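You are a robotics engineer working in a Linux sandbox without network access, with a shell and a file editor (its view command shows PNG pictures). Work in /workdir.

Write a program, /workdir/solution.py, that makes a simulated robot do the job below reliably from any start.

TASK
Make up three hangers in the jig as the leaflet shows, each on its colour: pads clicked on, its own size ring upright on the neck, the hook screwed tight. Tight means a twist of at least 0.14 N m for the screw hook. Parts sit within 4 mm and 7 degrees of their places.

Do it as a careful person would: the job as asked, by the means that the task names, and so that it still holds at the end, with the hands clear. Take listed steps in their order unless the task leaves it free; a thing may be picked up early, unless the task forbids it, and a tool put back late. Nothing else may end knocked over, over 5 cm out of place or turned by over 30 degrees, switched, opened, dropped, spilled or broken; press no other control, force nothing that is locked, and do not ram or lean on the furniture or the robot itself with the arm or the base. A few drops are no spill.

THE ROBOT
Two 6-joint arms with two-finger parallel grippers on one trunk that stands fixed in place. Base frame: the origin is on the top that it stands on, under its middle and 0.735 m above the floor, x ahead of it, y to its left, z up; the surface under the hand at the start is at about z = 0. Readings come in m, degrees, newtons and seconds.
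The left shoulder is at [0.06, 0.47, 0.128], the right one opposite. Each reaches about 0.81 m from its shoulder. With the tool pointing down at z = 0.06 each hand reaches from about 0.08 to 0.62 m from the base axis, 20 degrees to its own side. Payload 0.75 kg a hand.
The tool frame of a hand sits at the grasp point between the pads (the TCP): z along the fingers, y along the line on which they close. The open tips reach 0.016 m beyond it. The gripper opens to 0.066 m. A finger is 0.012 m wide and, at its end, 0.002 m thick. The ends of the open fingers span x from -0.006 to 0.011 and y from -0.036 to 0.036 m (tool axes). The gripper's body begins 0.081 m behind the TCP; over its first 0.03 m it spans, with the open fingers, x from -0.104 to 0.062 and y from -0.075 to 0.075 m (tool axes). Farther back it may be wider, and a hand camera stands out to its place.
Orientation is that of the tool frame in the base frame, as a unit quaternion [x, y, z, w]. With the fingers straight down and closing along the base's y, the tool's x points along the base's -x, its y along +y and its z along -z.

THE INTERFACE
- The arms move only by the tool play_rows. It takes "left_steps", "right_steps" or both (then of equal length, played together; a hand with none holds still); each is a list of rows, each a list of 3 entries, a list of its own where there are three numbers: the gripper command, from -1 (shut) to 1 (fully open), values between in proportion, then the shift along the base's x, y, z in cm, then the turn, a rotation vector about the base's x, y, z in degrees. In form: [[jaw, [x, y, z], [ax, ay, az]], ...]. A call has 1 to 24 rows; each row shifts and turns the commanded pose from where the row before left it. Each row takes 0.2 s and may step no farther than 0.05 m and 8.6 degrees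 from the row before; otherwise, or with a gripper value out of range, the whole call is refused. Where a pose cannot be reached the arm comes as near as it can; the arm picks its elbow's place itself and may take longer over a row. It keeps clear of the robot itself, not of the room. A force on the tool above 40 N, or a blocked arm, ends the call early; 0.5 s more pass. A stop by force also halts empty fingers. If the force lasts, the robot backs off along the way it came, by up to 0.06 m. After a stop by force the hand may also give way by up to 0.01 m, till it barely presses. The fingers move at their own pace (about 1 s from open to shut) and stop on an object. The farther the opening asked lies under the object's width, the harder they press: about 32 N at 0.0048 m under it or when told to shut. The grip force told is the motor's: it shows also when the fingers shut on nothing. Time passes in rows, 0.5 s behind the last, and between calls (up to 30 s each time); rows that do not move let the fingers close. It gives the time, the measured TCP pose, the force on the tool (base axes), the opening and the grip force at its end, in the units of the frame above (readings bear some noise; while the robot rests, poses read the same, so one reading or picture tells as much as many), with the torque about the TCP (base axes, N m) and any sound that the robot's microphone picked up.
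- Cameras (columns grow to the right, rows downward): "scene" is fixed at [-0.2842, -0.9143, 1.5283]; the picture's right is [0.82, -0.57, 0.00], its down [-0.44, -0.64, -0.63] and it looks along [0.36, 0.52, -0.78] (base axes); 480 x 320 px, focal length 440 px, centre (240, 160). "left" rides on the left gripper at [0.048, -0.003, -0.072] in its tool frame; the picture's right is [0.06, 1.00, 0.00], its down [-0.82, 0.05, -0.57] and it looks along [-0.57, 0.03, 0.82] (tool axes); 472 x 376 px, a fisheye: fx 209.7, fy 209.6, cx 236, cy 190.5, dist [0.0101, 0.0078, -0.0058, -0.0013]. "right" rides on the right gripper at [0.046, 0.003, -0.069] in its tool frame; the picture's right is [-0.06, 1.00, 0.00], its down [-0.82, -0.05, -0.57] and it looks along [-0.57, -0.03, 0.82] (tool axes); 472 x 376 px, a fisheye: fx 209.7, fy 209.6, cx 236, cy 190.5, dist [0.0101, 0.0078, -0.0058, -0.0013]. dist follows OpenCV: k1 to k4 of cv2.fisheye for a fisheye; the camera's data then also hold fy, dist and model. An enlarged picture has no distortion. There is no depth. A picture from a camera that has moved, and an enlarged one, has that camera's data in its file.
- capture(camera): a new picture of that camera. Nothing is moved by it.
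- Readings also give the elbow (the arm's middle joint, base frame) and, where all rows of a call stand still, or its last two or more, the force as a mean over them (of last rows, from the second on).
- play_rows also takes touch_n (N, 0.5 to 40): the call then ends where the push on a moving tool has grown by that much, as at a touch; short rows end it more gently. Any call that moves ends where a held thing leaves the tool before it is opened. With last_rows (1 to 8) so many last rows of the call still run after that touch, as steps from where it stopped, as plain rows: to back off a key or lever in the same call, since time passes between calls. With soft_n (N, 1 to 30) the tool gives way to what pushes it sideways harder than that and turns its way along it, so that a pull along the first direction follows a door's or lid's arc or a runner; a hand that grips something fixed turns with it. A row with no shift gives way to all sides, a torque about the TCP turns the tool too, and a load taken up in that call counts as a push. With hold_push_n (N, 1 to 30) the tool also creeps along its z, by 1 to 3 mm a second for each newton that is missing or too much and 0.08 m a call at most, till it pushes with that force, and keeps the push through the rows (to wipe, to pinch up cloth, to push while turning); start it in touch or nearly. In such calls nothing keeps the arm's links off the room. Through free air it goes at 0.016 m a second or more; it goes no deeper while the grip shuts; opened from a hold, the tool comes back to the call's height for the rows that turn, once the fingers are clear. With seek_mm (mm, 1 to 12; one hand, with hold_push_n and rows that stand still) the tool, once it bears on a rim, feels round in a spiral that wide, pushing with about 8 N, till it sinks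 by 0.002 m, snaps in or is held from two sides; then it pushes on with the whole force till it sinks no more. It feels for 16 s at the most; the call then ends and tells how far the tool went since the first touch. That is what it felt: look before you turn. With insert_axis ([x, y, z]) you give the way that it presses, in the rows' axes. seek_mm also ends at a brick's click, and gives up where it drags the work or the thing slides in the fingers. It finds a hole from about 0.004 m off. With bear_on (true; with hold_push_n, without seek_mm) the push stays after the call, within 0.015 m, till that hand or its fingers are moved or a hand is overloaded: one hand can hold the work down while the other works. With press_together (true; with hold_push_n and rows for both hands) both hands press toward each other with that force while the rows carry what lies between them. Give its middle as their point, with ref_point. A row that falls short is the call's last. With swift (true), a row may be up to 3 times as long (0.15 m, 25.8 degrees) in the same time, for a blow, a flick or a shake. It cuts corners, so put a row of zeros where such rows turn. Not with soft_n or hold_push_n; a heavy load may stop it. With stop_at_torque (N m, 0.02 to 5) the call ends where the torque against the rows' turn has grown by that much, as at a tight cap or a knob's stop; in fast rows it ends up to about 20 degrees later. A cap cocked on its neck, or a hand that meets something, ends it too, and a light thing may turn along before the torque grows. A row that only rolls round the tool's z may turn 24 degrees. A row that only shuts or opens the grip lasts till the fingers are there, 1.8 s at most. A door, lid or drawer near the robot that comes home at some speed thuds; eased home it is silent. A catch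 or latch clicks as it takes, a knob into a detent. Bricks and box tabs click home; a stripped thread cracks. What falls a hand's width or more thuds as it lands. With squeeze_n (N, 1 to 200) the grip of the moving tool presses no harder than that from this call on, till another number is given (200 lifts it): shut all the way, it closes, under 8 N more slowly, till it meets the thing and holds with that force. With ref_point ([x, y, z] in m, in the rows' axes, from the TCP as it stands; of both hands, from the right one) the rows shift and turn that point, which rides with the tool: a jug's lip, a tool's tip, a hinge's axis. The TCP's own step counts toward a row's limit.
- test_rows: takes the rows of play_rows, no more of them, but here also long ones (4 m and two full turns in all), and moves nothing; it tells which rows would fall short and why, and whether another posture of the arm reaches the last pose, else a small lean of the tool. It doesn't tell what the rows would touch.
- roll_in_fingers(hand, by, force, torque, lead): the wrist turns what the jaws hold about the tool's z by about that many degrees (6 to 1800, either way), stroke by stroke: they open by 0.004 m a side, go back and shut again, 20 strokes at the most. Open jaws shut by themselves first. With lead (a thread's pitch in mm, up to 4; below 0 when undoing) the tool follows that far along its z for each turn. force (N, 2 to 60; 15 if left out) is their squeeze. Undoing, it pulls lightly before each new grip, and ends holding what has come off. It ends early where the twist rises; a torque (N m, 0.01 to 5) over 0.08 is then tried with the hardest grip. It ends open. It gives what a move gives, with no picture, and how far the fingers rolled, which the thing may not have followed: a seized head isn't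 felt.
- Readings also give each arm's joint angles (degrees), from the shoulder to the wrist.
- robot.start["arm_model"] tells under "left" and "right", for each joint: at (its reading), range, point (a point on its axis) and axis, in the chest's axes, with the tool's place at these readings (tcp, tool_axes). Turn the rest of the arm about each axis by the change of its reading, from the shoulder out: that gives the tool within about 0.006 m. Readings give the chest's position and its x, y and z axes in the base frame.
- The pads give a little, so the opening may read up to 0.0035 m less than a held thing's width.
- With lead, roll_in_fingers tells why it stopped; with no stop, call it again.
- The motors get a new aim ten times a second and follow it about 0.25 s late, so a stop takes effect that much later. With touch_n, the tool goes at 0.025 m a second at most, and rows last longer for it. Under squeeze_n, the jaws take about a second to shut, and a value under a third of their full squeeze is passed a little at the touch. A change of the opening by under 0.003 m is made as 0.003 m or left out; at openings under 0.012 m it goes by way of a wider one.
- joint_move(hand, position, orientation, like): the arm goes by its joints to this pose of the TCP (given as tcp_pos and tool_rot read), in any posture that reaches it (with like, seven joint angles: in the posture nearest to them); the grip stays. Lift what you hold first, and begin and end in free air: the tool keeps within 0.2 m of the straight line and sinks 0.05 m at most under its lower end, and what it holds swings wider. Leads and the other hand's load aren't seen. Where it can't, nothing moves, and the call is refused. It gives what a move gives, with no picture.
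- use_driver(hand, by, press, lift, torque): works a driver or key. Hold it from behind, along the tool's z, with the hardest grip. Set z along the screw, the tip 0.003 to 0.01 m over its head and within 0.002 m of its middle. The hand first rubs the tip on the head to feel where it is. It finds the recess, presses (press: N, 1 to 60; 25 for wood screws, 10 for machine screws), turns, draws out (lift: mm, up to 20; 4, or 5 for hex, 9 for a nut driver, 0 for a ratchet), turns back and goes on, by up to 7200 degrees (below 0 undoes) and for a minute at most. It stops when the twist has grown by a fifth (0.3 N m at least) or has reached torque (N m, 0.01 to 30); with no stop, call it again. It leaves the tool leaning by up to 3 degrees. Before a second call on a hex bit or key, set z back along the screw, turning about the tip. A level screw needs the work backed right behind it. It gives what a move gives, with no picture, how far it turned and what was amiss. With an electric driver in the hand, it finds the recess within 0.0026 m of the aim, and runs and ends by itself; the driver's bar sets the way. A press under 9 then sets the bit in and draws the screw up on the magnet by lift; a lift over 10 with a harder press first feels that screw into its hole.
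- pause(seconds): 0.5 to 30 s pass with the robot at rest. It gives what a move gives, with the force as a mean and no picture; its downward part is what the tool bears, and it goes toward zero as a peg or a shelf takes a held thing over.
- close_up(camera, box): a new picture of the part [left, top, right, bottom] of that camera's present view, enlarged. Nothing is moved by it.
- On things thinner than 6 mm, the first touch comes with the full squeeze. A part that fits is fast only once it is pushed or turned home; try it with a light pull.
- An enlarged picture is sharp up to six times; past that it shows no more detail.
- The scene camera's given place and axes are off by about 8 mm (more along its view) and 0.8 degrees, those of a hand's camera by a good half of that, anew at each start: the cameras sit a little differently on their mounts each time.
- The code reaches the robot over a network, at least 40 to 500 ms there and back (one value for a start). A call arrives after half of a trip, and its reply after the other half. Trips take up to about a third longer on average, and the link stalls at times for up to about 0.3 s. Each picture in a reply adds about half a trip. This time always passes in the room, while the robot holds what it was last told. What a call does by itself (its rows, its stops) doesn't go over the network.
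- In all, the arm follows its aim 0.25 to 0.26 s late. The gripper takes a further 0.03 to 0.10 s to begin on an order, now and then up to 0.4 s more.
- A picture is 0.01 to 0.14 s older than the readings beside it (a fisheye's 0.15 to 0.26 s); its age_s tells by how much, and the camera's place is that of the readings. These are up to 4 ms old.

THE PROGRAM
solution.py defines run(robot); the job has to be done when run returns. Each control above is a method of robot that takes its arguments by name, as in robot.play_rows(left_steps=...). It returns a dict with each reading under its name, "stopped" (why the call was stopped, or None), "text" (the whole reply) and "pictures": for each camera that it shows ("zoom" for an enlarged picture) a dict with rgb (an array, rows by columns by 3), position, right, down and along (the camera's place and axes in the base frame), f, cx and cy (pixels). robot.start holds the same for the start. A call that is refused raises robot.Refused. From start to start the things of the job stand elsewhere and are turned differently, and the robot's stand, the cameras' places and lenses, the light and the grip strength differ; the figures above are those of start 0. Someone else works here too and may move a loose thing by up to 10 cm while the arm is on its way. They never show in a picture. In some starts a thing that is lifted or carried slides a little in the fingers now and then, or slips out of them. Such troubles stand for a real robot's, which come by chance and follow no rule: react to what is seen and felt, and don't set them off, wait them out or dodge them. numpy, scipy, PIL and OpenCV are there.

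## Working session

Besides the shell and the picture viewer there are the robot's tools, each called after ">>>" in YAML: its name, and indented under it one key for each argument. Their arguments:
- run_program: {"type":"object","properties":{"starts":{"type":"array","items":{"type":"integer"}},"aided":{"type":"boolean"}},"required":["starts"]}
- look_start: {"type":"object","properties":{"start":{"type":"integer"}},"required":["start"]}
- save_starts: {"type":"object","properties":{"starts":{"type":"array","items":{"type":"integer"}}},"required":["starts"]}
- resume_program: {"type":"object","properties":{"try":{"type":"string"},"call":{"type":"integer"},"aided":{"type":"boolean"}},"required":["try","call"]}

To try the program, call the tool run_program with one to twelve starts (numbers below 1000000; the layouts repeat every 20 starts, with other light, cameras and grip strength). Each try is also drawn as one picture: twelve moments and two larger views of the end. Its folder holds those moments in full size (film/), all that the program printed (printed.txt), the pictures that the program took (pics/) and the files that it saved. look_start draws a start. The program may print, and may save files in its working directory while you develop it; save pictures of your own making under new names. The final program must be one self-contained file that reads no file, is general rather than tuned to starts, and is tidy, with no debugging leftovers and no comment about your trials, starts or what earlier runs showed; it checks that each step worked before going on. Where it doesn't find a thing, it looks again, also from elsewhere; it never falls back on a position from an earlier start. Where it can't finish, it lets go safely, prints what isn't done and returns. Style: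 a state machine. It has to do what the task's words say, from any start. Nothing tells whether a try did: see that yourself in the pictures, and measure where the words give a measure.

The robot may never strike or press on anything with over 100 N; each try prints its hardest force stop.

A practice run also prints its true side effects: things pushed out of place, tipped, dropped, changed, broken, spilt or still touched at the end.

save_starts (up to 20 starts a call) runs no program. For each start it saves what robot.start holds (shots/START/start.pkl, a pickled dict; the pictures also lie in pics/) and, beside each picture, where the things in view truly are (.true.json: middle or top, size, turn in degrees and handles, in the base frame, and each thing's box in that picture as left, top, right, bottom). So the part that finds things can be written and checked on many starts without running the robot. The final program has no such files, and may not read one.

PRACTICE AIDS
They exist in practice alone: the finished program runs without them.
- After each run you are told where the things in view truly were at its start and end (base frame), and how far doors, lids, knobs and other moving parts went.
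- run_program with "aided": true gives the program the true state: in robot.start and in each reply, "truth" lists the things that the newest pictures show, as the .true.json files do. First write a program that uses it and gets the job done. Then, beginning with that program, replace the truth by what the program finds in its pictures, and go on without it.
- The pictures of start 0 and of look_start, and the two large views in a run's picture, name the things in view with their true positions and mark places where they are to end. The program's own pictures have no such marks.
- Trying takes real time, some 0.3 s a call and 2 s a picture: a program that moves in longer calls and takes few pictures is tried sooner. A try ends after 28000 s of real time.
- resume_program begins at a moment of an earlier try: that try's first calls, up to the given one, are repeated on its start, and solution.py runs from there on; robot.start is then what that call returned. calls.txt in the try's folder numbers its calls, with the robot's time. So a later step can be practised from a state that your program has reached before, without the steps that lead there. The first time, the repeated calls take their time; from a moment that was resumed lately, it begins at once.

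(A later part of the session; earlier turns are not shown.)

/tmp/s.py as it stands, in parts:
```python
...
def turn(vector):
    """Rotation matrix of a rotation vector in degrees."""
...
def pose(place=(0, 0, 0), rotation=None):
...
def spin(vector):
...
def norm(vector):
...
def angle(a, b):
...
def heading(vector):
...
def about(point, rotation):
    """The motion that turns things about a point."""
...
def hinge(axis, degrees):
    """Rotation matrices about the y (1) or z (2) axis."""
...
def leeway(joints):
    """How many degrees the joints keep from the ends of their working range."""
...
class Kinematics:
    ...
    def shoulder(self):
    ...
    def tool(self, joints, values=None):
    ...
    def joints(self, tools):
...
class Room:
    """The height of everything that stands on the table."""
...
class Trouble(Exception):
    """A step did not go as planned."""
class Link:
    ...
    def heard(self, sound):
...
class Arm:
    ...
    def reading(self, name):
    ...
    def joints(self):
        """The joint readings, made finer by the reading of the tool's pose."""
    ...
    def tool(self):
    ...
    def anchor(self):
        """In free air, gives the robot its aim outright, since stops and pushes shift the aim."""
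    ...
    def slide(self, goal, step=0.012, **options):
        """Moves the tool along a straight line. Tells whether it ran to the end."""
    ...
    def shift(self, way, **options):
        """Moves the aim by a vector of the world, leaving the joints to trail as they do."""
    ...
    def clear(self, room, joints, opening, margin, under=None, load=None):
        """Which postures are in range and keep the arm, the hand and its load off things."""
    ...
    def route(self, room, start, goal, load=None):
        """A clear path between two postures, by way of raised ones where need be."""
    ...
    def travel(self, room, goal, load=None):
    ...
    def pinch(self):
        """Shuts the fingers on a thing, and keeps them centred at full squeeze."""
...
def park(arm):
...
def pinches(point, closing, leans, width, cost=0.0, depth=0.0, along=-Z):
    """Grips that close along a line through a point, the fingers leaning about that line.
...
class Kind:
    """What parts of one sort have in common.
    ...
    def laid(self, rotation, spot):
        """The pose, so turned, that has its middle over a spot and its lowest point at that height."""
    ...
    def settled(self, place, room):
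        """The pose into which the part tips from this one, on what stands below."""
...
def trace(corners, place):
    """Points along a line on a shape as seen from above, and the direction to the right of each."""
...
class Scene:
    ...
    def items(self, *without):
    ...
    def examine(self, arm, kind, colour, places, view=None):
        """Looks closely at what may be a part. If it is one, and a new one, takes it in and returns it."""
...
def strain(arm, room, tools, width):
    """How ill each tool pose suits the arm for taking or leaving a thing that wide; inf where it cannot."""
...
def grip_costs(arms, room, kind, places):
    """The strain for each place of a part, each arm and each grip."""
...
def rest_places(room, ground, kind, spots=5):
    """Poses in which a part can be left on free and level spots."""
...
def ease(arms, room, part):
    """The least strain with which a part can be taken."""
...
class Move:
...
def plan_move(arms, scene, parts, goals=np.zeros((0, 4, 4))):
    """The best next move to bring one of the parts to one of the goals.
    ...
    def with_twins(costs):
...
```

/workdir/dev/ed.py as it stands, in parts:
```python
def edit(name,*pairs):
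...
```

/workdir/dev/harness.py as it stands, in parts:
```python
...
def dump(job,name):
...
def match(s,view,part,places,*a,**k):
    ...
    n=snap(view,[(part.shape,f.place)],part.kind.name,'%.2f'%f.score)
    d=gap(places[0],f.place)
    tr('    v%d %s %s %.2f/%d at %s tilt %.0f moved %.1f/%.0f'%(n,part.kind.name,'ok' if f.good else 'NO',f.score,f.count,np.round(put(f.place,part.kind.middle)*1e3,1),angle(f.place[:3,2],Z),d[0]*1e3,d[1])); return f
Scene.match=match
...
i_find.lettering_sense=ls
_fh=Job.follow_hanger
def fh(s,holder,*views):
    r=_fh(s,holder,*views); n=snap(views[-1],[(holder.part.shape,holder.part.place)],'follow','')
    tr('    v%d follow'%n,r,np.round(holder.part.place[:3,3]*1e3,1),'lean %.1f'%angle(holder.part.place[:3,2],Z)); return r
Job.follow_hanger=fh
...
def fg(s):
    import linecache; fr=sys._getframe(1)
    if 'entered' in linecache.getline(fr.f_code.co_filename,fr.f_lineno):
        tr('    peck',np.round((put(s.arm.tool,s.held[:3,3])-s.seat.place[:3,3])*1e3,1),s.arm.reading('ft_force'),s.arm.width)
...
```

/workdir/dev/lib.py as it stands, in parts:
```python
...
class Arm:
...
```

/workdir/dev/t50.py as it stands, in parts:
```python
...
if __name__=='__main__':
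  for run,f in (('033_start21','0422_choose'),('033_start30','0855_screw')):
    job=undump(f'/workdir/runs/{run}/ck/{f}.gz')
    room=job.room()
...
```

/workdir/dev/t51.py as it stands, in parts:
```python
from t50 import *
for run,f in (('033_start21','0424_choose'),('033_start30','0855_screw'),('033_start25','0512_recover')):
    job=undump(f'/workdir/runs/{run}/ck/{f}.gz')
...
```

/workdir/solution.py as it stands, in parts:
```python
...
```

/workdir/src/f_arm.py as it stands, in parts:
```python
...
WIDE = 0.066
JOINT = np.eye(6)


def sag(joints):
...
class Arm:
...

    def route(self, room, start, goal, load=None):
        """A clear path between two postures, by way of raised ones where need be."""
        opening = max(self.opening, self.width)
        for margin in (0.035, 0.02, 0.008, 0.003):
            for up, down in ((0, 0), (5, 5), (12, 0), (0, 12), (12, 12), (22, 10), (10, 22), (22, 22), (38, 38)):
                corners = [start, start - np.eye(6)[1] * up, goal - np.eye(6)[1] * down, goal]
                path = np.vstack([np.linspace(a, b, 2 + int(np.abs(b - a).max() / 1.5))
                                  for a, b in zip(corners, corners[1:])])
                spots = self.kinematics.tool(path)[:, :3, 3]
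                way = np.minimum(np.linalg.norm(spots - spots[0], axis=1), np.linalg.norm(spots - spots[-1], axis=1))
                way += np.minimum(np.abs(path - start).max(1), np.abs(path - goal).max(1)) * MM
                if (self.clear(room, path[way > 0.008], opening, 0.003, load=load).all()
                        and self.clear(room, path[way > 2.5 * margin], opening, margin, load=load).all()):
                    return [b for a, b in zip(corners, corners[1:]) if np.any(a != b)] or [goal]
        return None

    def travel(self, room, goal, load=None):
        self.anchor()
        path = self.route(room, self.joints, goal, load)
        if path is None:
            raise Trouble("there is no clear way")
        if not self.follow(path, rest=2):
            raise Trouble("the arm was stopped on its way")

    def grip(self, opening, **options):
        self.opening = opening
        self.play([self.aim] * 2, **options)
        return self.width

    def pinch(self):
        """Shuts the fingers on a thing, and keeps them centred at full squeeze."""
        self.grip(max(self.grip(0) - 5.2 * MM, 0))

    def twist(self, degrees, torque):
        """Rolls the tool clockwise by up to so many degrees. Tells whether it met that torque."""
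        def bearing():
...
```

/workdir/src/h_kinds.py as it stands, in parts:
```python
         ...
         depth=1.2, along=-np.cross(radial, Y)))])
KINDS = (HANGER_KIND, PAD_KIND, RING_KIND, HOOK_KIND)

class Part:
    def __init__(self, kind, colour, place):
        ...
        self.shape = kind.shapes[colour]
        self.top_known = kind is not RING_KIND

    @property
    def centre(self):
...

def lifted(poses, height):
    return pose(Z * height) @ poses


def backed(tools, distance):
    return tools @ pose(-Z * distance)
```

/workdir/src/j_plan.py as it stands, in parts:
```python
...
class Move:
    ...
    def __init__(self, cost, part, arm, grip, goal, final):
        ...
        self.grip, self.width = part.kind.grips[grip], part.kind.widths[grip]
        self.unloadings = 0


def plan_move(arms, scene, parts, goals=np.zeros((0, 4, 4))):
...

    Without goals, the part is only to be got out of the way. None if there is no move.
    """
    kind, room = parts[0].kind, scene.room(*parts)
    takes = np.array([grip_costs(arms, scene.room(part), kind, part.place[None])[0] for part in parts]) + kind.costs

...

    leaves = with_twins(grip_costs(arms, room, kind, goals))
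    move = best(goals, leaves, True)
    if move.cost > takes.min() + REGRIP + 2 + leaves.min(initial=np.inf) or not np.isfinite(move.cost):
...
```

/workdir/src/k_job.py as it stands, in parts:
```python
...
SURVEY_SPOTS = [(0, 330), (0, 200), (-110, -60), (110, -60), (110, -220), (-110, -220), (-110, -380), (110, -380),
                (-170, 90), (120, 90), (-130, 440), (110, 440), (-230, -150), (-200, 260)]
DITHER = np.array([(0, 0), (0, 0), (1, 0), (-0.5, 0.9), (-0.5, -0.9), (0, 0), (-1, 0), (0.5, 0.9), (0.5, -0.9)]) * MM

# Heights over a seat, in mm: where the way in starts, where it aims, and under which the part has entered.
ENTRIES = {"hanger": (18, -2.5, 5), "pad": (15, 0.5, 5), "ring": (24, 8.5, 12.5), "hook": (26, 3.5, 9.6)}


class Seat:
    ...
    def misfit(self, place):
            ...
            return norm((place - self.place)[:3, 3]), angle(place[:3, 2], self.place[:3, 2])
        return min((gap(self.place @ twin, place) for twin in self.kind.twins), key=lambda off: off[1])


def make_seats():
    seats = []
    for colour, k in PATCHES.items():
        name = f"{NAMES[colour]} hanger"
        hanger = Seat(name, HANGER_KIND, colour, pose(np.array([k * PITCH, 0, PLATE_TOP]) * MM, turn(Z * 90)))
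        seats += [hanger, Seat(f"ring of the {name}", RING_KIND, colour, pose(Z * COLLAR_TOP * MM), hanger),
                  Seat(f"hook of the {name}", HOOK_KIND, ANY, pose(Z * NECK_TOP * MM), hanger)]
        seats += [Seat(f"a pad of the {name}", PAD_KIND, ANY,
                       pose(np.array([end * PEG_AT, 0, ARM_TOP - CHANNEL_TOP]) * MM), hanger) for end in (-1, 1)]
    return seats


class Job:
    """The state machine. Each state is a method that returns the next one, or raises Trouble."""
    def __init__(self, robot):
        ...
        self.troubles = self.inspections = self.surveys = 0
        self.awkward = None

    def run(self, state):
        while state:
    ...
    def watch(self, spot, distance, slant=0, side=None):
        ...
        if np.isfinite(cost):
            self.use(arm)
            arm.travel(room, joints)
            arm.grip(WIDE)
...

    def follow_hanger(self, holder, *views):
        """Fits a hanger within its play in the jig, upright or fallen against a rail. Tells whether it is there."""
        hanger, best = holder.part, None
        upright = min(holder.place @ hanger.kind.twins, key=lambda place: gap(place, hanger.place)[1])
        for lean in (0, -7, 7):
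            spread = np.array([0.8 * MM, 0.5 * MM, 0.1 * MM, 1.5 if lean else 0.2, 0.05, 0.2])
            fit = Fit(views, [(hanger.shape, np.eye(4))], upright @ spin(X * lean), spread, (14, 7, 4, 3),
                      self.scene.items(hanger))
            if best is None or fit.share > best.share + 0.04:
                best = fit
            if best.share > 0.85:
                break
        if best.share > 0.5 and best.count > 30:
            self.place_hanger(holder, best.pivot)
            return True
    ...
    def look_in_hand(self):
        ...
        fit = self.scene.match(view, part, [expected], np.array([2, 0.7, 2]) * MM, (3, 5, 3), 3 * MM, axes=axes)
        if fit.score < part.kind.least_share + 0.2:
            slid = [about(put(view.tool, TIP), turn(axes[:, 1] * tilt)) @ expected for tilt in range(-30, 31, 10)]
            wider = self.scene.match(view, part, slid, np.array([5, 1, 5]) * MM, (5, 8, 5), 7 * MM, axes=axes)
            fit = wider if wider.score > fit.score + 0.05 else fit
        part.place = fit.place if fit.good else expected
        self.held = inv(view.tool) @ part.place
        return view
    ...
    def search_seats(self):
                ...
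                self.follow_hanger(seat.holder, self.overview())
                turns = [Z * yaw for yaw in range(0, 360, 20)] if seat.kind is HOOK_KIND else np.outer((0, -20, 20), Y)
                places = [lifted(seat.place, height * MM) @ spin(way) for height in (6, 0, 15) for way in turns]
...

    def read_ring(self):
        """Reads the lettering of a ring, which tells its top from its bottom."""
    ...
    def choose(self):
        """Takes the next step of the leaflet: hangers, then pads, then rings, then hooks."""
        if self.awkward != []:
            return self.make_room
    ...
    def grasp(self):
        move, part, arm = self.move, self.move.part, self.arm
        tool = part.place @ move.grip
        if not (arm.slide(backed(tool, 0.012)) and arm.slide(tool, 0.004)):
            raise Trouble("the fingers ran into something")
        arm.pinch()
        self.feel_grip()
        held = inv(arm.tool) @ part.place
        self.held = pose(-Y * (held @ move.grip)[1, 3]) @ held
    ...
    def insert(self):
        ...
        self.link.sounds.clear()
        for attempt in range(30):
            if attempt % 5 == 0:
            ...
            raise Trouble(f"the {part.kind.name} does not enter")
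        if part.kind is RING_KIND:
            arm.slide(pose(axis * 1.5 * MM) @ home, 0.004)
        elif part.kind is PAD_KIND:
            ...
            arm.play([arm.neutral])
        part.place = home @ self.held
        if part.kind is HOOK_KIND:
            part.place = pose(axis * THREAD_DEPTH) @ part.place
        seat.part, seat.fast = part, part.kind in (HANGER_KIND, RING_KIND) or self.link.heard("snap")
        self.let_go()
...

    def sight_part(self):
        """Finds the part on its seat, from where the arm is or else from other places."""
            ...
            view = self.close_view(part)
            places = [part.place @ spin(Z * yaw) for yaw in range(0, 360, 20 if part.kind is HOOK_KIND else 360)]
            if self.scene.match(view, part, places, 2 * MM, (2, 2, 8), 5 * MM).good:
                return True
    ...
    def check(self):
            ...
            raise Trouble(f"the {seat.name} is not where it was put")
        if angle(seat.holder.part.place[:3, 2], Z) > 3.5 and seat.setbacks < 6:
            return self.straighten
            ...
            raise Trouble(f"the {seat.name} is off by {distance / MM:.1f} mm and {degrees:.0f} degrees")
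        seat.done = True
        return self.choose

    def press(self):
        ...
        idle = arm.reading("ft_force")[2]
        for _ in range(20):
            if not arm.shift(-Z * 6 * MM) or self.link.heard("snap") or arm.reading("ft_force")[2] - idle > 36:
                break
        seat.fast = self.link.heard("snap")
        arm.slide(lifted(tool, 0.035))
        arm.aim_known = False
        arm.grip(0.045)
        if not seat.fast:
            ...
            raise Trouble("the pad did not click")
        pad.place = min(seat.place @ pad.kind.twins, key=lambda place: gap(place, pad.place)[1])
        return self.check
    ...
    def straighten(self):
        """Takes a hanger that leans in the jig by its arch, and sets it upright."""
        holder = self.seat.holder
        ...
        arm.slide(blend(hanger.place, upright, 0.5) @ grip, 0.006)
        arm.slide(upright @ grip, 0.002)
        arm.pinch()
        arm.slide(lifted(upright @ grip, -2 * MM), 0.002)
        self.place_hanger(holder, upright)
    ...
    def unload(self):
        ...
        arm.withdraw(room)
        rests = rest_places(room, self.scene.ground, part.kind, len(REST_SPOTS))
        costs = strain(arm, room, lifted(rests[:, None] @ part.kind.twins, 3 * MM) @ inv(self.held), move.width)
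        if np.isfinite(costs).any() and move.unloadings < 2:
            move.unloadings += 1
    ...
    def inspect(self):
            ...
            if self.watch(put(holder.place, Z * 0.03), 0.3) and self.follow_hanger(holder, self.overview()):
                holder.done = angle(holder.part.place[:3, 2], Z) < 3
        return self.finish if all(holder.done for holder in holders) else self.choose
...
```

```bash
cd /workdir; cat > dev/st2.py <<'E'
import re,sys,glob
for f in sorted(sum([glob.glob(f'/workdir/runs/{p}_*/trace.txt') for p in sys.argv[1:]],[])):
    L=open(f).read().splitlines(); st=None; out=[]; n=0
    for i,l in enumerate(L):
        m=re.match(r'(\d+) t\d+ (\w+)',l)
        if m: st=m[2]
        m=re.match(r'\s+(v\d+) (\w+) (\w+) ([\d.]+)/\d+ at .* moved ([\d.]+)/(\d+)',l)
        if m and st in('insert','put_down','grasp'):
            n+=1
            if (float(m[5])>2 or int(m[6])>4) and not (m[2]=='hook' and st=='grasp'): out.append('%s:%s:%s %s %s/%s'%(m[1],st[:3],m[2],m[4],m[5],m[6]))
        if 'not in the fingers' in l and 'TROUBLE' in l or 'left the tool' in l: out.append('LOST@'+st)
    print(f.split('/')[3],n,'; '.join(out))
E
python3 dev/st2.py 031 032 033
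```

```text
031_start0 0 
031_start13 0 
031_start15 0 
031_start9 0 
032_start0 33 v53:put:pad 0.48 2.6/4; v61:gra:pad 0.73 2.6/2; v67:gra:pad 0.48 2.6/7; v68:ins:pad 0.68 1.7/8; v83:gra:pad 0.70 1.6/5; v91:gra:pad 0.80 2.9/5
032_start13 33 v32:gra:pad 0.69 2.1/7; v39:gra:pad 0.31 2.5/1; v40:gra:pad 0.32 3.2/30; v41:ins:pad 0.63 2.5/1; v48:gra:pad 0.70 2.5/4; v54:gra:pad 0.29 2.5/4; v55:gra:pad 0.75 6.3/20; v91:gra:ring 0.85 2.1/1
032_start9 42 v36:ins:hanger 0.82 5.4/4; v39:gra:hanger 0.90 2.5/2; v40:ins:hanger 0.83 5.3/3; v51:gra:pad 0.66 2.1/1; v81:gra:pad 0.27 4.2/6; v82:gra:pad 0.66 10.0/26; LOST@insert; LOST@insert; v99:ins:pad 0.51 4.5/3; v101:ins:pad 0.61 2.4/4; v103:ins:pad 0.63 2.6/4; v105:ins:pad 0.55 7.6/2; v112:gra:pad 0.44 7.3/14; v113:ins:pad 0.37 2.4/5; v114:ins:pad 0.54 3.0/54; v116:ins:pad 0.10 3.7/10; v117:ins:pad 0.24 8.5/61; v119:ins:pad 0.07 2.6/4; v120:ins:pad 0.27 3.5/37; v122:ins:pad 0.09 2.8/5; v123:ins:pad 0.30 4.6/37; v125:ins:pad 0.11 3.1/6; v126:ins:pad 0.32 5.5/37; v128:ins:pad 0.07 3.0/1; v129:ins:pad 0.33 5.7/37
033_start21 26 v31:gra:pad 0.66 1.8/32; v41:put:pad 0.75 1.5/30; v44:gra:pad 0.62 1.7/30; v56:gra:pad 0.66 1.5/30
033_start22 29 v27:put:pad 0.65 3.4/33; v38:ins:hanger 0.86 4.6/3; v42:gra:pad 0.53 1.4/30; v59:gra:pad 0.58 4.3/30; v60:ins:pad 0.91 2.5/4; v150:put:pad 0.71 2.3/29; v153:gra:pad 0.67 2.7/30
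033_start23 51 v17:gra:hanger 0.95 3.5/1; v18:ins:hanger 0.72 2.9/1; v19:ins:hanger 0.77 26.9/28; v27:ins:hanger 0.93 4.3/3; v34:gra:pad 0.60 2.6/29; v44:put:pad 0.61 1.8/30; v47:gra:pad 0.62 2.5/29; v56:gra:pad 0.73 2.7/30; v58:ins:pad 0.71 2.6/30; v111:ins:ring 0.77 4.2/30; v123:ins:hook 0.41 1.3/5; v124:ins:hook 0.49 7.2/25; v148:ins:hook 0.44 11.8/8; v168:ins:hook 0.57 7.2/22
033_start24 44 v45:gra:pad 0.70 3.0/31; v57:gra:pad 0.74 2.2/31; v65:gra:pad 0.63 2.5/10; v66:gra:pad 0.67 4.3/42; v67:ins:pad 0.97 2.8/11; v83:gra:pad 0.73 2.6/30; v93:ins:ring 0.75 2.4/30; v113:ins:hook 0.34 28.1/41; LOST@screw; v151:ins:hook 0.46 1.6/30
033_start25 64 v27:ins:hanger 0.78 26.6/30; v40:put:pad 0.66 1.4/30; v43:gra:pad 0.68 0.9/29; v53:put:pad 0.65 1.6/30; v56:gra:pad 0.68 1.8/30; v57:ins:pad 0.91 3.7/1; v66:put:pad 0.71 1.9/30; v69:gra:pad 0.65 2.0/30; v84:gra:pad 0.65 4.0/29; v93:gra:pad 0.64 3.3/31; v120:ins:hook 0.31 2.4/4; v121:ins:hook 0.49 9.7/17; v129:put:hook 0.90 2.4/3; LOST@screw; LOST@screw; v147:ins:hook 0.42 2.4/31; v152:ins:hook 0.52 2.1/30; v155:ins:hook 0.55 2.1/30; v158:ins:hook 0.50 2.1/30; v162:put:hook 0.85 0.7/5; v165:ins:hook 0.59 0.6/6
033_start28 43 v46:gra:pad 0.76 2.2/30; v58:gra:pad 0.71 3.2/30; v67:gra:pad 0.63 5.5/42; v102:ins:ring 0.75 2.6/30; v116:ins:hook 0.67 2.3/31; v138:put:hook 0.76 0.6/6
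033_start30 42 v28:put:pad 0.58 7.6/50; v43:gra:pad 0.64 2.0/33; v120:ins:hook 0.51 1.4/30; v139:ins:hook 0.52 2.2/29
033_start35 35 v31:ins:hanger 0.90 2.5/1; v55:ins:pad 0.70 2.3/30; v61:ins:pad 0.68 2.2/30; LOST@grasp; v122:ins:hook 0.61 1.8/29; LOST@screw
```

```bash
cd /workdir; sed -n 1,100p src/a_geometry.py; sed -n 160,217p src/b_vision.py; cat dev/ed.py dev/build.py
```

```text
import itertools
import math

import cv2
import numpy as np
from scipy.spatial import ConvexHull, cKDTree
from scipy.spatial.transform import Rotation

MM = 0.001
X, Y, Z = np.eye(3)


# ---------------------------------------------------------------------------------------------
# Rigid poses (4 x 4 matrices; metres and degrees)
# ---------------------------------------------------------------------------------------------

def turn(vector):
    """Rotation matrix of a rotation vector in degrees."""
    return cv2.Rodrigues(np.radians(np.asarray(vector, float)))[0]


def turn_of(matrix):
    return Rotation.from_matrix(matrix[:3, :3]).as_rotvec(degrees=True)


def pose(place=(0, 0, 0), rotation=None):
    result = np.eye(4)
    result[:3, 3] = place
    if rotation is not None:
        result[:3, :3] = rotation
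    return result


def spin(vector):
    return pose(rotation=turn(vector))


def inv(frame):
    return pose(-frame[:3, :3].T @ frame[:3, 3], frame[:3, :3].T)


def tidy(frame):
    """Clears a pose of rounding errors."""
    return pose(frame[:3, 3], Rotation.from_matrix(frame[:3, :3]).as_matrix())


def nudge(change):
    """The pose of a shift (m) and a rotation vector (radians)."""
    return pose(change[:3], turn(np.degrees(change[3:])))


def put(frame, points):
    return np.asarray(points, float) @ frame[:3, :3].T + frame[:3, 3]


def norm(vector):
    return float(np.linalg.norm(vector))


def unit(vectors):
    return vectors / np.maximum(np.linalg.norm(vectors, axis=-1, keepdims=True), 1e-12)


def angle(a, b):
    return math.degrees(math.atan2(norm(np.cross(a, b)), np.dot(a, b)))


def heading(vector):
    return math.degrees(math.atan2(vector[1], vector[0]))


def wrap(degrees, period=360):
    return (degrees + period / 2) % period - period / 2


def swing(a, b):
    """The least rotation that takes direction a to direction b."""
    return turn(unit(np.cross(a, b)) * angle(a, b))


def gap(a, b):
    """Distance and angle between two poses."""
    return norm(a[:3, 3] - b[:3, 3]), norm(turn_of(inv(a) @ b))


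def blend(a, b, share):
    return pose(a[:3, 3] + share * (b[:3, 3] - a[:3, 3]),
                a[:3, :3] @ turn(share * turn_of(inv(a) @ b)))


def about(point, rotation):
    """The motion that turns things about a point."""
    return pose(point - rotation @ point, rotation)


# ---------------------------------------------------------------------------------------------
# Shapes: edges to be matched in pictures, and convex lumps that hide things or are in the way
# ---------------------------------------------------------------------------------------------

ANY, PALE, DARK, WOOD, RED, YELLOW, BLUE, METAL = range(8)
        self.strengths = np.clip((peaks[rows, best] - 0.015) / 0.07, 0, 1)


class Fit:
    """Moves a pivot, and the shapes that ride on it, till their edges lie on those in the views.

    spread holds the doubt of the first guess, along (m) and about (degrees) the pivot's axes.
    reaches are the widths of the search in pixels, one for each round. parts lists the shapes
    with their poses on the pivot, or gives that list for a view.
    """

    def __init__(self, views, parts, pivot, spread, reaches, others=(), only=None, pitch=5.0):
        sigma = np.concatenate([spread[:3], np.radians(spread[3:])])
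        self.pivot = pivot = tidy(pivot)
        for reach in reaches:
            self.outlines = []
            for view in views:
                riders = parts(view) if callable(parts) else parts
                placed = [(shape, self.pivot @ place) for shape, place in riders]
                for n, (shape, place) in enumerate(placed):
                    rest = [*placed[:n], *placed[n + 1:], *others]
                    outline = Outline(view, shape, place, rest, pitch, only)
                    outline.find(reach)
                    outline.riding = put(riders[n][1], outline.local)
                    self.outlines.append(outline)
            self.count = sum(len(outline.pixels) for outline in self.outlines)
            self.share, self.doubt = 0.0, np.diag(sigma ** 2)
            self.misses = np.full(self.count, np.inf)
            if self.count < 8:
                break
            self.settle(pivot, sigma, reach)
        self.motion = self.pivot @ inv(pivot)
        self.error = math.sqrt(np.trace(self.doubt[:3, :3]))

    def shifts(self, pivot):
        return np.concatenate([((o.view.pixels(put(pivot, o.riding)) - o.pixels) * o.across).sum(1)
                               for o in self.outlines])

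    def settle(self, start, sigma, reach):
        offsets = np.concatenate([outline.offsets for outline in self.outlines])
        strengths = np.concatenate([outline.strengths for outline in self.outlines])
        origin = self.pivot
        slope = np.column_stack([self.shifts(origin @ nudge(step)) for step in np.eye(6) * 1e-5]) * 1e5
        moved = inv(start) @ origin
        before = np.concatenate([moved[:3, 3], np.radians(turn_of(moved))])
        change = np.zeros(6)
        for width in np.geomspace(max(reach / 2, 1), max(reach / 10, 0.6), 10):
            miss = offsets - (slope @ change)[:, None]
            weight = strengths * np.exp(-0.5 * (miss / width) ** 2)
            weight /= weight.sum(1, keepdims=True) + 0.1
            scale = 1 / (4 * width ** 2)
            normal = scale * (slope.T * weight.sum(1)) @ slope + np.diag(sigma ** -2.0)
            pull = scale * slope.T @ (weight * miss).sum(1) - (before + change) / sigma ** 2
            change += np.linalg.solve(normal, pull)
        self.pivot = origin @ nudge(change)
        self.doubt = np.linalg.inv(normal)
        self.misses = np.where(strengths > 0.25, np.abs(miss), np.inf).min(1)
        self.share = float(np.mean(self.misses < max(1.5, reach / 5)))
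def edit(name,*pairs):
    p='/workdir/src/'+name+'.py'; s=open(p).read()
    for pair in pairs:
        if len(pair)==2:
            a,b=pair; assert s.count(a)==1,(name,s.count(a),a[:70]); s=s.replace(a,b)
        else:
            a,z,b=pair; assert s.count(a)==1,(name,s.count(a),a[:70]); i=s.index(a); j=s.index(z,i+1); s=s[:i]+b+s[j:]
    open(p,'w').write(s)
import glob,re,sys
HEAD='''"""Makes up three hangers in the jig: hangers in, pads clicked on, rings on the necks, hooks screwed tight.

The hand cameras find everything by fitting the edges of known shapes. The arms are calibrated on the jig,
and each part is looked at before it is taken, in the hand, and after it has been fitted.
The state machine is the class Job, at the end of the file.
"""
'''
out=HEAD
for f in sorted(glob.glob('/workdir/src/[a-k]_*.py')):
    out+=''.join(l for l in open(f) if not l.rstrip().endswith('# DEV'))
open(sys.argv[1] if len(sys.argv)>1 else '/workdir/solution.py','w').write(out)
```

```bash
cd /workdir; cat > dev/e40.py <<'E'
from ed import edit
edit('a_geometry',
('from scipy.spatial import ConvexHull','from scipy.sparse.csgraph import dijkstra\nfrom scipy.spatial import ConvexHull'),
('''    return pose(point - rotation @ point, rotation)
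''','''    return pose(point - rotation @ point, rotation)


def lifted(poses, height):
    return pose(Z * height) @ poses


def backed(tools, distance):
    return tools @ pose(-Z * distance)
'''))
edit('h_kinds',('''

def lifted(poses, height):
    return pose(Z * height) @ poses


def backed(tools, distance):
    return tools @ pose(-Z * distance)
''',''),
('''        self.top_known = kind is not RING_KIND
''','''        self.top_known = kind is not RING_KIND
        self.chances_to_shift = 0 if kind is HANGER_KIND else 2
'''),
('''KINDS = (''','''STEADYING_GRIPS = np.array([grip for end, (x, z) in itertools.product((1, -1), ((27, 51), (60, 27)))
                            for grip, _, _ in pinches((end * x, 0, z), Y, range(-40, 41, 10), 11.7)])
KINDS = ('''))
edit('f_arm',
('''JOINT = np.eye(6)
''','''JOINT = np.eye(6)
CHANCE = np.random.default_rng(0)
'''),
('    def route(self','    def travel(','''    def route(self, room, start, goal, load=None):
        """A clear path between two postures, by way of raised or random ones where need be."""
        opening, ends = max(self.opening, self.width), np.array([start, goal])
        tools = self.kinematics.tool(ends)
        astray = ends.mean(0) + CHANCE.uniform(-1, 1, (120, 6)) * (np.ptp(ends, axis=0) / 2 + (15, 30, 30, 15, 25, 0))
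        stops = np.vstack([*(self.kinematics.joints(lifted(tools, rise)) for rise in (0.02, 0.05, 0.1, 0.16)),
                           *(ends - JOINT[1] * up for up in (5, 12, 22, 38)),
                           astray[self.clear(room, astray, opening, 0.05, 0.1)][:30]])
        stops = np.vstack([ends, stops[leeway(stops) > min(leeway(ends).min(), 0)]])

        def passable(a, b, margin):
            path = np.linspace(stops[a], stops[b], 2 + int(np.abs(stops[b] - stops[a]).max() / 1.5))
            way = np.min(np.linalg.norm(self.kinematics.tool(path)[:, None, :3, 3] - tools[:, :3, 3], axis=2)
                         + np.abs(path[:, None] - ends).max(2) * MM, axis=1)
            return (self.clear(room, path[way > 2.5 * margin], opening, margin, load=load).all()
                    and self.clear(room, path[way > 0.008], opening, 0.003, load=load).all())

        for margin in (0.035, 0.02, 0.008, 0.003):
            lengths, passed = np.linalg.norm(stops[:, None] - stops, axis=2) + 15, set()
            while True:
                onward, nodes = dijkstra(lengths, indices=1, return_predecessors=True)[1], [0]
                if onward[0] < 0:
                    break
                while nodes[-1] != 1:
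                    nodes.append(onward[nodes[-1]])
                for a, b in set(zip(nodes, nodes[1:])) - passed:
                    if not passable(a, b, margin):
                        lengths[a, b] = lengths[b, a] = np.inf
                        break
                    passed.add((a, b))
                else:
                    return stops[nodes[1:]]
        return None

'''))
edit('j_plan',
('''        self.unloadings = 0
''','''        self.origin, self.unloadings = part.place, 0
'''),
('''    Without goals, the part is only to be got out of the way. None if there is no move.
''','''    Without goals, the part is only to be got out of the way. None if there is no move.
    A grip on bare wire will do to move a part aside, but is too unsteady for fitting it.
'''),
('''    leaves = with_twins(grip_costs(arms, room, kind, goals))
''','''    leaves = with_twins(grip_costs(arms, room, kind, goals)) + np.where(kind.widths < 5 * MM, np.inf, 0)
'''))
edit('k_job',
('DITHER = np.array','\n\n# Heights',''),
('''(-230, -150), (-200, 260)]


# Heights''','''(-230, -150), (-200, 260)]

# Heights'''),
('''key=lambda off: off[1])

''','''key=lambda off: off[1])

    def takes(self, place, distance, degrees):
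        return np.less(self.misfit(place), (distance, degrees)).all()

    def nearest(self, place):
        """The right pose on the seat that is turned the least from this one."""
        return min(self.place @ self.kind.twins, key=lambda twin: gap(twin, place)[1])

    def perches(self, place):
        """The ways in which a part that was left about there may have come to sit."""
        if self.kind is HOOK_KIND:
            return [place @ spin(Z * yaw) for yaw in range(0, 360, 20)]
        return [place] + [lifted(place, 5 * MM) @ about(self.kind.middle, turn(way * 16)) for way in (X, -X, Y, -Y)]

'''),
('''        self.awkward = None

''','''
'''),
('    def follow_hanger(','        if best.share > 0.5','''    def follow_hanger(self, holder, *views):
        """Fits a hanger in the jig: upright, fallen against a rail, or with an end out. Tells whether it is there."""
        hanger, best = holder.part, None
        snug, slack = np.array([(0.8, 0.5, 0.1, 0.3, 0.05, 0.2), (3, 3, 1, 2, 0.5, 1.5)]) * (MM, MM, MM, 1, 1, 1)
        for way, spread, doubt in ((np.eye(4), snug, 0), *((spin(X * lean), snug, 0.08) for lean in (-7.5, 7.5)),
                                   *((lifted(spin(Y * rise), 6 * MM), slack, 0.2) for rise in (-2.5, 2.5))):
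            fit = Fit(views, [(hanger.shape, np.eye(4))], holder.nearest(hanger.place) @ way, spread, (14, 7, 4, 3),
                      self.scene.items(hanger))
            fit.rank = fit.share - doubt
            if best is None or fit.rank > best.rank:
                best = fit
            if best.rank > 0.85:
                break
'''),
('        if fit.score < part.kind.least_share + 0.2:','        part.place = fit.place if','''        if fit.score < part.kind.least_share + 0.2:
            slid = [about(put(view.tool, TIP), turn(axes[:, 1] * tilt)) @ expected for tilt in range(-30, 31, 10)]
            wider = self.scene.match(view, part, slid, np.array([5, 1, 5]) * MM, (5, 8, 5), 7 * MM, axes=axes)
            doubt = 0.05 + (0.1 + gap(wider.place, expected)[1] / 300) * (part.kind is HOOK_KIND)
            fit = wider if wider.score - doubt > max(fit.score, part.kind.least_share) else fit
'''),
('                turns = [Z * yaw for yaw in range(0, 360, 20)] if','    def read_ring','''                places = [place for height in (3, 15) for place in seat.perches(lifted(seat.place, height * MM))]
                part = self.scene.examine(self.arm, seat.kind, seat.colour, places)
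                if part and part.top_known and seat.takes(part.place, 9 * MM, 10):
                    seat.part, seat.fast = part, seat.kind is RING_KIND

    def make_room(self):
        """Moves aside the small parts that would be hard to get at once the jig is full."""
        full = Room([(seat.kind.shapes[seat.colour], seat.home) for seat in self.seats], self.scene.ground)
        for part in self.loose():
            if part.chances_to_shift and (ease(self.arms, full, part)
                                          > ease(self.arms, self.scene.room(part), part) + 2 * REGRIP):
                part.chances_to_shift -= 1
                self.move = plan_move(self.arms, self.scene, [part])
                if self.move:
                    return self.approach
            part.chances_to_shift = 0
        return self.choose

'''),
('        if self.awkward != []:','        if any(part.chances_to_shift for part in self.loose()):'),
('''        tool = part.place @ move.grip
        if not (arm''','''        move.origin, tool = part.place, part.place @ move.grip
        if not (arm'''),
('''        for attempt in range(30):''','''        if part.kind is RING_KIND:
            arm.slide(pose(axis * 1.5''','''        blocked = 0
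        for attempt in range(24):
            home, axis = self.sight_seat(), seat.place[:3, 2]
            offset = turn(Z * 137.5 * attempt) @ X * 0.55 * MM * math.sqrt(max(attempt - 1, 0))
            arm.slide(pose(offset + axis * start) @ home)
            if self.height_over_seat() > start + 4 * MM:
                blocked += 1
            else:
                arm.slide(pose(offset + axis * aim) @ home, 0.004)
                if self.link.heard("snap") or self.has_sunk_to(entered):
                    break
            arm.slide(pose(axis * (start + 8 * MM)) @ home)
            arm.anchor()
            if blocked > 2 + attempt / 2:
                raise Trouble(f"something is in the way of the {seat.name}")
        else:
            raise Trouble(f"the {part.kind.name} does not enter")
'''),
('''        part.place = home @ self.held
        if part.kind is HOOK_KIND:
            part.place = pose(axis * THREAD_DEPTH) @ part.place
''','''        yaw = heading((inv(seat.place) @ part.place)[:3, 0])
        part.place = seat.place @ pose(Z * THREAD_DEPTH * (part.kind is HOOK_KIND), turn(Z * yaw))
'''),
('''    def sight_part(self):''','''    def has_sunk_to(self, height):
        """Whether the hand is low enough, and the part has not just slid up between the fingers."""
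        return self.height_over_seat() < height and self.look_in_hand() and self.height_over_seat() < height

    def sight_part(self):'''),
('''            places = [part.place @ spin(Z * yaw) for yaw in range(0, 360, 20 if part.kind is HOOK_KIND else 360)]
            if self.scene.match(view, part, places, 2''','''            if self.scene.match(view, part, seat.perches(part.place), 2'''),
('''        if angle(seat.holder.part.place[:3, 2], Z) > 3.5 and seat.setbacks < 6:''','''        seat.done = True
''','''        if not seat.holder.takes(seat.holder.part.place, 3.5 * MM, 3.5) and seat.setbacks < 6:
            return self.straighten
        if not seat.fast and part.kind is HOOK_KIND:
            return self.screw
        if not seat.takes(part.place, 3.5 * MM + MM * (not seat.fast), 6.5):
            distance, degrees = seat.misfit(part.place)
            if part.kind is RING_KIND or not seat.fast:
                seat.part = None
            raise Trouble(f"the {seat.name} is off by {distance / MM:.1f} mm and {degrees:.0f} degrees")
        if not seat.fast:
            return self.press
'''),
('''        for _ in range(20):
            if not arm.shift(-Z * 6 * MM) or self.link.heard("snap") or arm.reading("ft_force")[2] - idle > 36:
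                break
''','''        for _ in range(20):
            if not arm.shift(-Z * 6 * MM) or self.link.heard("snap"):
                break
            push, astray = arm.reading("ft_force")[2] - idle, put(arm.tool, TIP) - top
            if push > 36 or push > 15 and (astray[2] > 3 * MM or norm(astray[:2]) > 9 * MM):
                break
'''),
('pad.place = min(seat.place @ pad.kind.twins, key=lambda place: gap(place, pad.place)[1])','pad.place = seat.nearest(pad.place)'),
('''        """Takes a hanger that leans''','''        self.use(arm)
        arm.opening = 0.03''','''        """Takes a hanger that is askew in the jig by its arch, and sets it right."""
        holder = self.seat.holder
        hanger, room = holder.part, self.scene.room(holder.part)
        self.seat.setbacks += 1
        upright = holder.nearest(hanger.place)
        tools = np.array([upright, hanger.place])[:, None] @ STEADYING_GRIPS
        costs = np.array([strain(arm, room, tools, 0.012).sum(0) + (arm is not self.arm) for arm in self.arms])
        costs += 50 * np.abs(STEADYING_GRIPS[:, 0, 3])
        if np.isinf(costs.min()):
            raise Trouble("the hanger cannot be got at")
        arm, grip = np.unravel_index(np.argmin(costs), costs.shape)
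        arm, grip = self.arms[arm], STEADYING_GRIPS[grip]
'''),
('''        arm.slide(upright @ grip, 0.002)
        arm.pinch()
''','''        arm.pinch()
        arm.slide(lifted(upright @ grip, hanger.place[2, 3] - upright[2, 3]), 0.002)
'''),
('''        rests = rest_places(room, self.scene.ground, part.kind, len(REST_SPOTS))
''','''        rests = np.array([*rest_places(room, self.scene.ground, part.kind, len(REST_SPOTS)), move.origin])
'''),
('''        if np.isfinite(costs).any() and move.unloadings < 2:''','''        costs[-1] += 2 * REGRIP
        if np.isfinite(costs).any() and move.unloadings < 2:'''),
('holder.done = angle(holder.part.place[:3, 2], Z) < 3','holder.done = holder.takes(holder.part.place, 3.5 * MM, 3.5)'),
)
E
cd dev; python3 e40.py && cat > t52.py <<'E'
from t50 import *
for run,f in (('033_start21','0424_choose'),('033_start30','0855_screw'),('033_start25','0512_recover')):
    job=undump(f'/workdir/runs/{run}/ck/{f}.gz')
    for p in job.scene.parts: p.chances_to_shift=0
    room=job.room(); load=None
    if 'choose' in f:
        Job.choose.__wrapped__(job); move=job.move; arm=move.arm; part=move.part
        goal=arm.kinematics.joints(backed(part.place @ move.grip, APPROACH + 5 * MM))
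    elif 'screw' in f:
        arm=job.arm; goal=park(arm)
    else:
        arm=job.arm; move=job.move; part=move.part; room=job.scene.room(part); goal=arm.kinematics.joints(lifted(move.goal, 0.03) @ inv(job.held)); load=put(job.held, part.kind.points)
    for k in range(2):
        t=time.time(); r=arm.route(room,arm.joints,goal,load); print(run,'%.1f s'%(time.time()-t)); print(r if r is None else np.column_stack([r,arm.kinematics.tool(r)[:,:3,3]*1e3]).round())
E
python3 t52.py
```

```text
033_start21 0.3 s
[[ -20.  -23.   33.  -14.  110.   88. -177.  333.  620.]
 [ -81.   41.   56.   16.   79.   96. -169. -103.   89.]
 [ -81.   41.   59.   16.   76.   95. -169. -103.   69.]]
033_start21 0.2 s
[[ -62.   41.   31.   -9.   70.   84.  -28. -155.  250.]
 [ -81.   41.   56.   16.   79.   96. -169. -103.   89.]
 [ -81.   41.   59.   16.   76.   95. -169. -103.   69.]]
033_start30 0.5 s
[[  84.   40.   38.  -45.   88. -118. -115.  -11.  249.]
 [  -8.  -27.  108.    0.   99.   -8.  -99. -589.  271.]]
033_start30 0.5 s
[[  84.   33.   59.  -47.   74. -103. -116.  -15.  198.]
 [  45.  -31.   75.   -3.   95.  -73. -136. -399.  482.]
 [  -8.  -27.  108.    0.   99.   -8.  -99. -589.  271.]]
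033_start25 1.1 s
[[-56.   2.  94. 114.  34. -15.  54.  14. 423.]
 [-58.  28.  70.  36.  65. 109.  71.   0. 174.]]
033_start25 1.3 s
[[-56.  -9.  80.  49.  43.  -1.  23.  91. 505.]
 [-58.  28.  70.  36.  65. 109.  71.   0. 174.]]
```

```bash
cd /workdir/dev; python3 - <<'E'
from ed import edit
edit('f_arm',('astray[self.clear(room, astray, opening, 0.05, 0.1)][:30]','astray[(leeway(astray) > 8) & self.clear(room, astray, opening, 0.05, 0.1)][:30]'))
E
cat > t53.py <<'E'
from t50 import *
job=undump('/workdir/runs/033_start25/ck/end.gz')
def hookkind(wide):
    return Kind("hook", {ANY: HOOK}, 3, 0.39, 24, [(99, 0, 0), (-99, 0, 0)], (0, 180),
    [*(grip for yaw in range(-30, 31, 10) for grip in pinches(
        (0, 0, 1.5), turn(Z * yaw) @ X, (*range(-135, -44, 10), *range(45, 136, 10)), 20, abs(yaw) / 20, depth=3)),
     *pinches((0, 0, 15), X, (*range(-115-wide, -44+wide, 10), *range(45-wide, 116+wide, 10)), 2 * WIRE, 4, depth=3),
     *(grip for radial in hinge(1, -np.arange(-10, 191, 20)) @ X for grip in pinches(
         LOOP_RADIUS * radial + LOOP_AT * Z, radial, (*range(-130-wide, -49+wide, 10), *range(50-wide, 131+wide, 10)), 2 * WIRE, 5,
         depth=1.2, along=-np.cross(radial, Y)))])
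for wide in (0,20):
  K=hookkind(wide)
  for label,skip in (('rings only',(HOOK_KIND,)),('full',())):
    full = Room([(s.kind.shapes[s.colour], s.home) for s in job.seats if s.kind not in skip], job.scene.ground)
    print(wide,label)
    for x in (-40,40,135,150,170):
        row=''
        for y in (-120,-60,0,60,120):
            n=0
            for yaw in range(0,360,45):
                pl=K.settled(K.laid(turn(Z*yaw)@K.rests[0][:3,:3],np.array([x,y,0])*MM),full)
                c=(grip_costs(job.arms,full,K,pl[None])).min(); n+=np.isfinite(c)
            row+=' %d'%n
        print('  x',x,row)
E
time python3 t53.py
```

```text
0 rings only
  x -40  8 8 8 8 8
  x 40  8 8 8 8 8
  x 135  8 8 8 8 8
  x 150  7 6 5 8 8
  x 170  8 7 5 8 8
0 full
  x -40  8 8 6 8 8
  x 40  8 8 5 8 8
  x 135  8 8 5 8 8
  x 150  7 6 3 7 8
  x 170  8 7 3 8 8
20 rings only
  x -40  8 8 8 8 8
  x 40  8 8 8 8 8
  x 135  8 8 8 8 8
  x 150  7 6 5 8 8
  x 170  8 7 5 8 8
20 full
  x -40  8 8 6 8 8
  x 40  8 8 6 8 8
  x 135  8 8 5 8 8
  x 150  7 6 3 7 8
  x 170  8 7 3 8 8
real	0m10.585s
user	0m10.501s
sys	0m0.280s
```

```bash
cd /workdir/dev; python3 - <<'E'
s=open('harness.py').read()
s=s.replace('''def fh(s,holder,*views):
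    r=_fh(s,holder,*views);''','''def fh(s,holder,*views):
    if TR[0]: os.makedirs('m',exist_ok=True); dump((views,holder.part,holder.place,[p for p in s.scene.parts if p is not holder.part]),f'm/f{N[0]+1:03d}.gz')
    r=_fh(s,holder,*views);''')
s=s.replace("'lean %.1f'%angle(holder.part.place[:3,2],Z))","'lean %.1f'%angle(holder.part.place[:3,2],Z),'%.2f'%LAST[0].share)")
s=s.replace('''_fh=Job.follow_hanger''','''LAST=[None]
_ph=Job.place_hanger
def ph(s,holder,place):
    b=sys._getframe(1).f_locals.get('best')
    if b: LAST[0]=b
    return _ph(s,holder,place)
Job.place_hanger=ph
_sl=Arm.slide
def sl(s,goal,*a,**k):
    before=s.tool; r=_sl(s,goal,*a,**k); fr=sys._getframe(1)
    if TR[0]: print(s.link.robot.n,s.side,fr.f_code.co_name,fr.f_lineno-fr.f_code.co_firstlineno,*np.round(np.concatenate([goal[:3,3]-before[:3,3],s.tool[:3,3]-goal[:3,3],goal[:3,3]-s.kinematics.shoulder[:3,3]])*1e3,2),*np.round(s.joints-s.kinematics.joints(goal),3),*np.round(s.kinematics.joints(goal),2),*np.round(s.kinematics.joints(goal)-s.kinematics.joints(before),2),file=open('slides.txt','a'))
    return r
Arm.slide=sl
_fh=Job.follow_hanger''')
s=s.replace("if 'entered' in linecache.getline(fr.f_code.co_filename,fr.f_lineno):","if fr.f_code.co_name=='has_sunk_to':")
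s=s.replace("    d=gap(places[0],f.place)\n","    d=gap(places[3 if len(places)==7 else 0],f.place)\n")
open('harness.py','w').write(s)
E
cd ..; cat > solution.py <<'E'
import sys; sys.path.insert(0,'/workdir/dev')
from harness import *
def run(robot): go(robot,stop=lambda job,name:job.troubles>=8 or job.link.robot.n>2000)
E
python3 -c "import solution"; cd dev; sed -n 1,30p t39.py; df -h /workdir | tail -1
```

```text
from syn import *
import harness
harness.dump=lambda *a:None
def simulate(st,flip):
    job=synth(st,flip); job.awkward=None; job.surveys=0; out=[]; job.link.robot=type('R',(),dict(n=0))
    state=job.choose
    for _ in range(80):
        try: state=state()
        except Trouble as e:
            out.append('!%s'%str(e)[-22:]); job.seat.setbacks+=1; state=job.choose; continue
        if state.__name__ in('inspect','survey'): break
        if state.__name__=='approach':
            m=job.move; k=m.part.kind; take=strain(m.arm,job.scene.room(m.part),m.part.place@m.grip,m.width)
            goals=m.goal@k.twins; c=strain(m.arm,job.scene.room(m.part),goals@m.grip,m.width)
            tag=k.name[0].replace('h','H' if k is HANGER_KIND else 'k')
            if take>6 or c.min()>6 or not m.final: out.append('%s%s%s%.0f/%.0f'%('' if m.final else 'A' if job.seat is None else 'R',tag,m.arm.side[0],take,c.min())+('@%d,%d'%tuple(m.part.centre[:2]*1e3) if take>6 else ''))
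            m.part.place=goals[np.argmin(c)]
            if m.final: job.seat.part=m.part; job.seat.done=True
            state=job.choose
    print(st,flip,sum(s.done for s in job.seats),' '.join(out),flush=True)
for st in map(int,sys.argv[1:]): simulate(st,st%2)
/dev/vda        252G  8.6G   73G  11% /
```

```bash
cd /workdir/dev; time python3 t39.py 3 4 5 2>&1 | tail
```

```text
3 1 15 Rpr0/0 Rpr0/0 Rkr1/0
4 0 15 Rpr0/0 Rpr0/0 Rkr0/0
5 1 15 Rpr0/0 Rpr0/0 Rpr1/0 Rpr0/0 Rkr0/0
real	0m17.697s
user	0m17.411s
sys	0m0.466s
```

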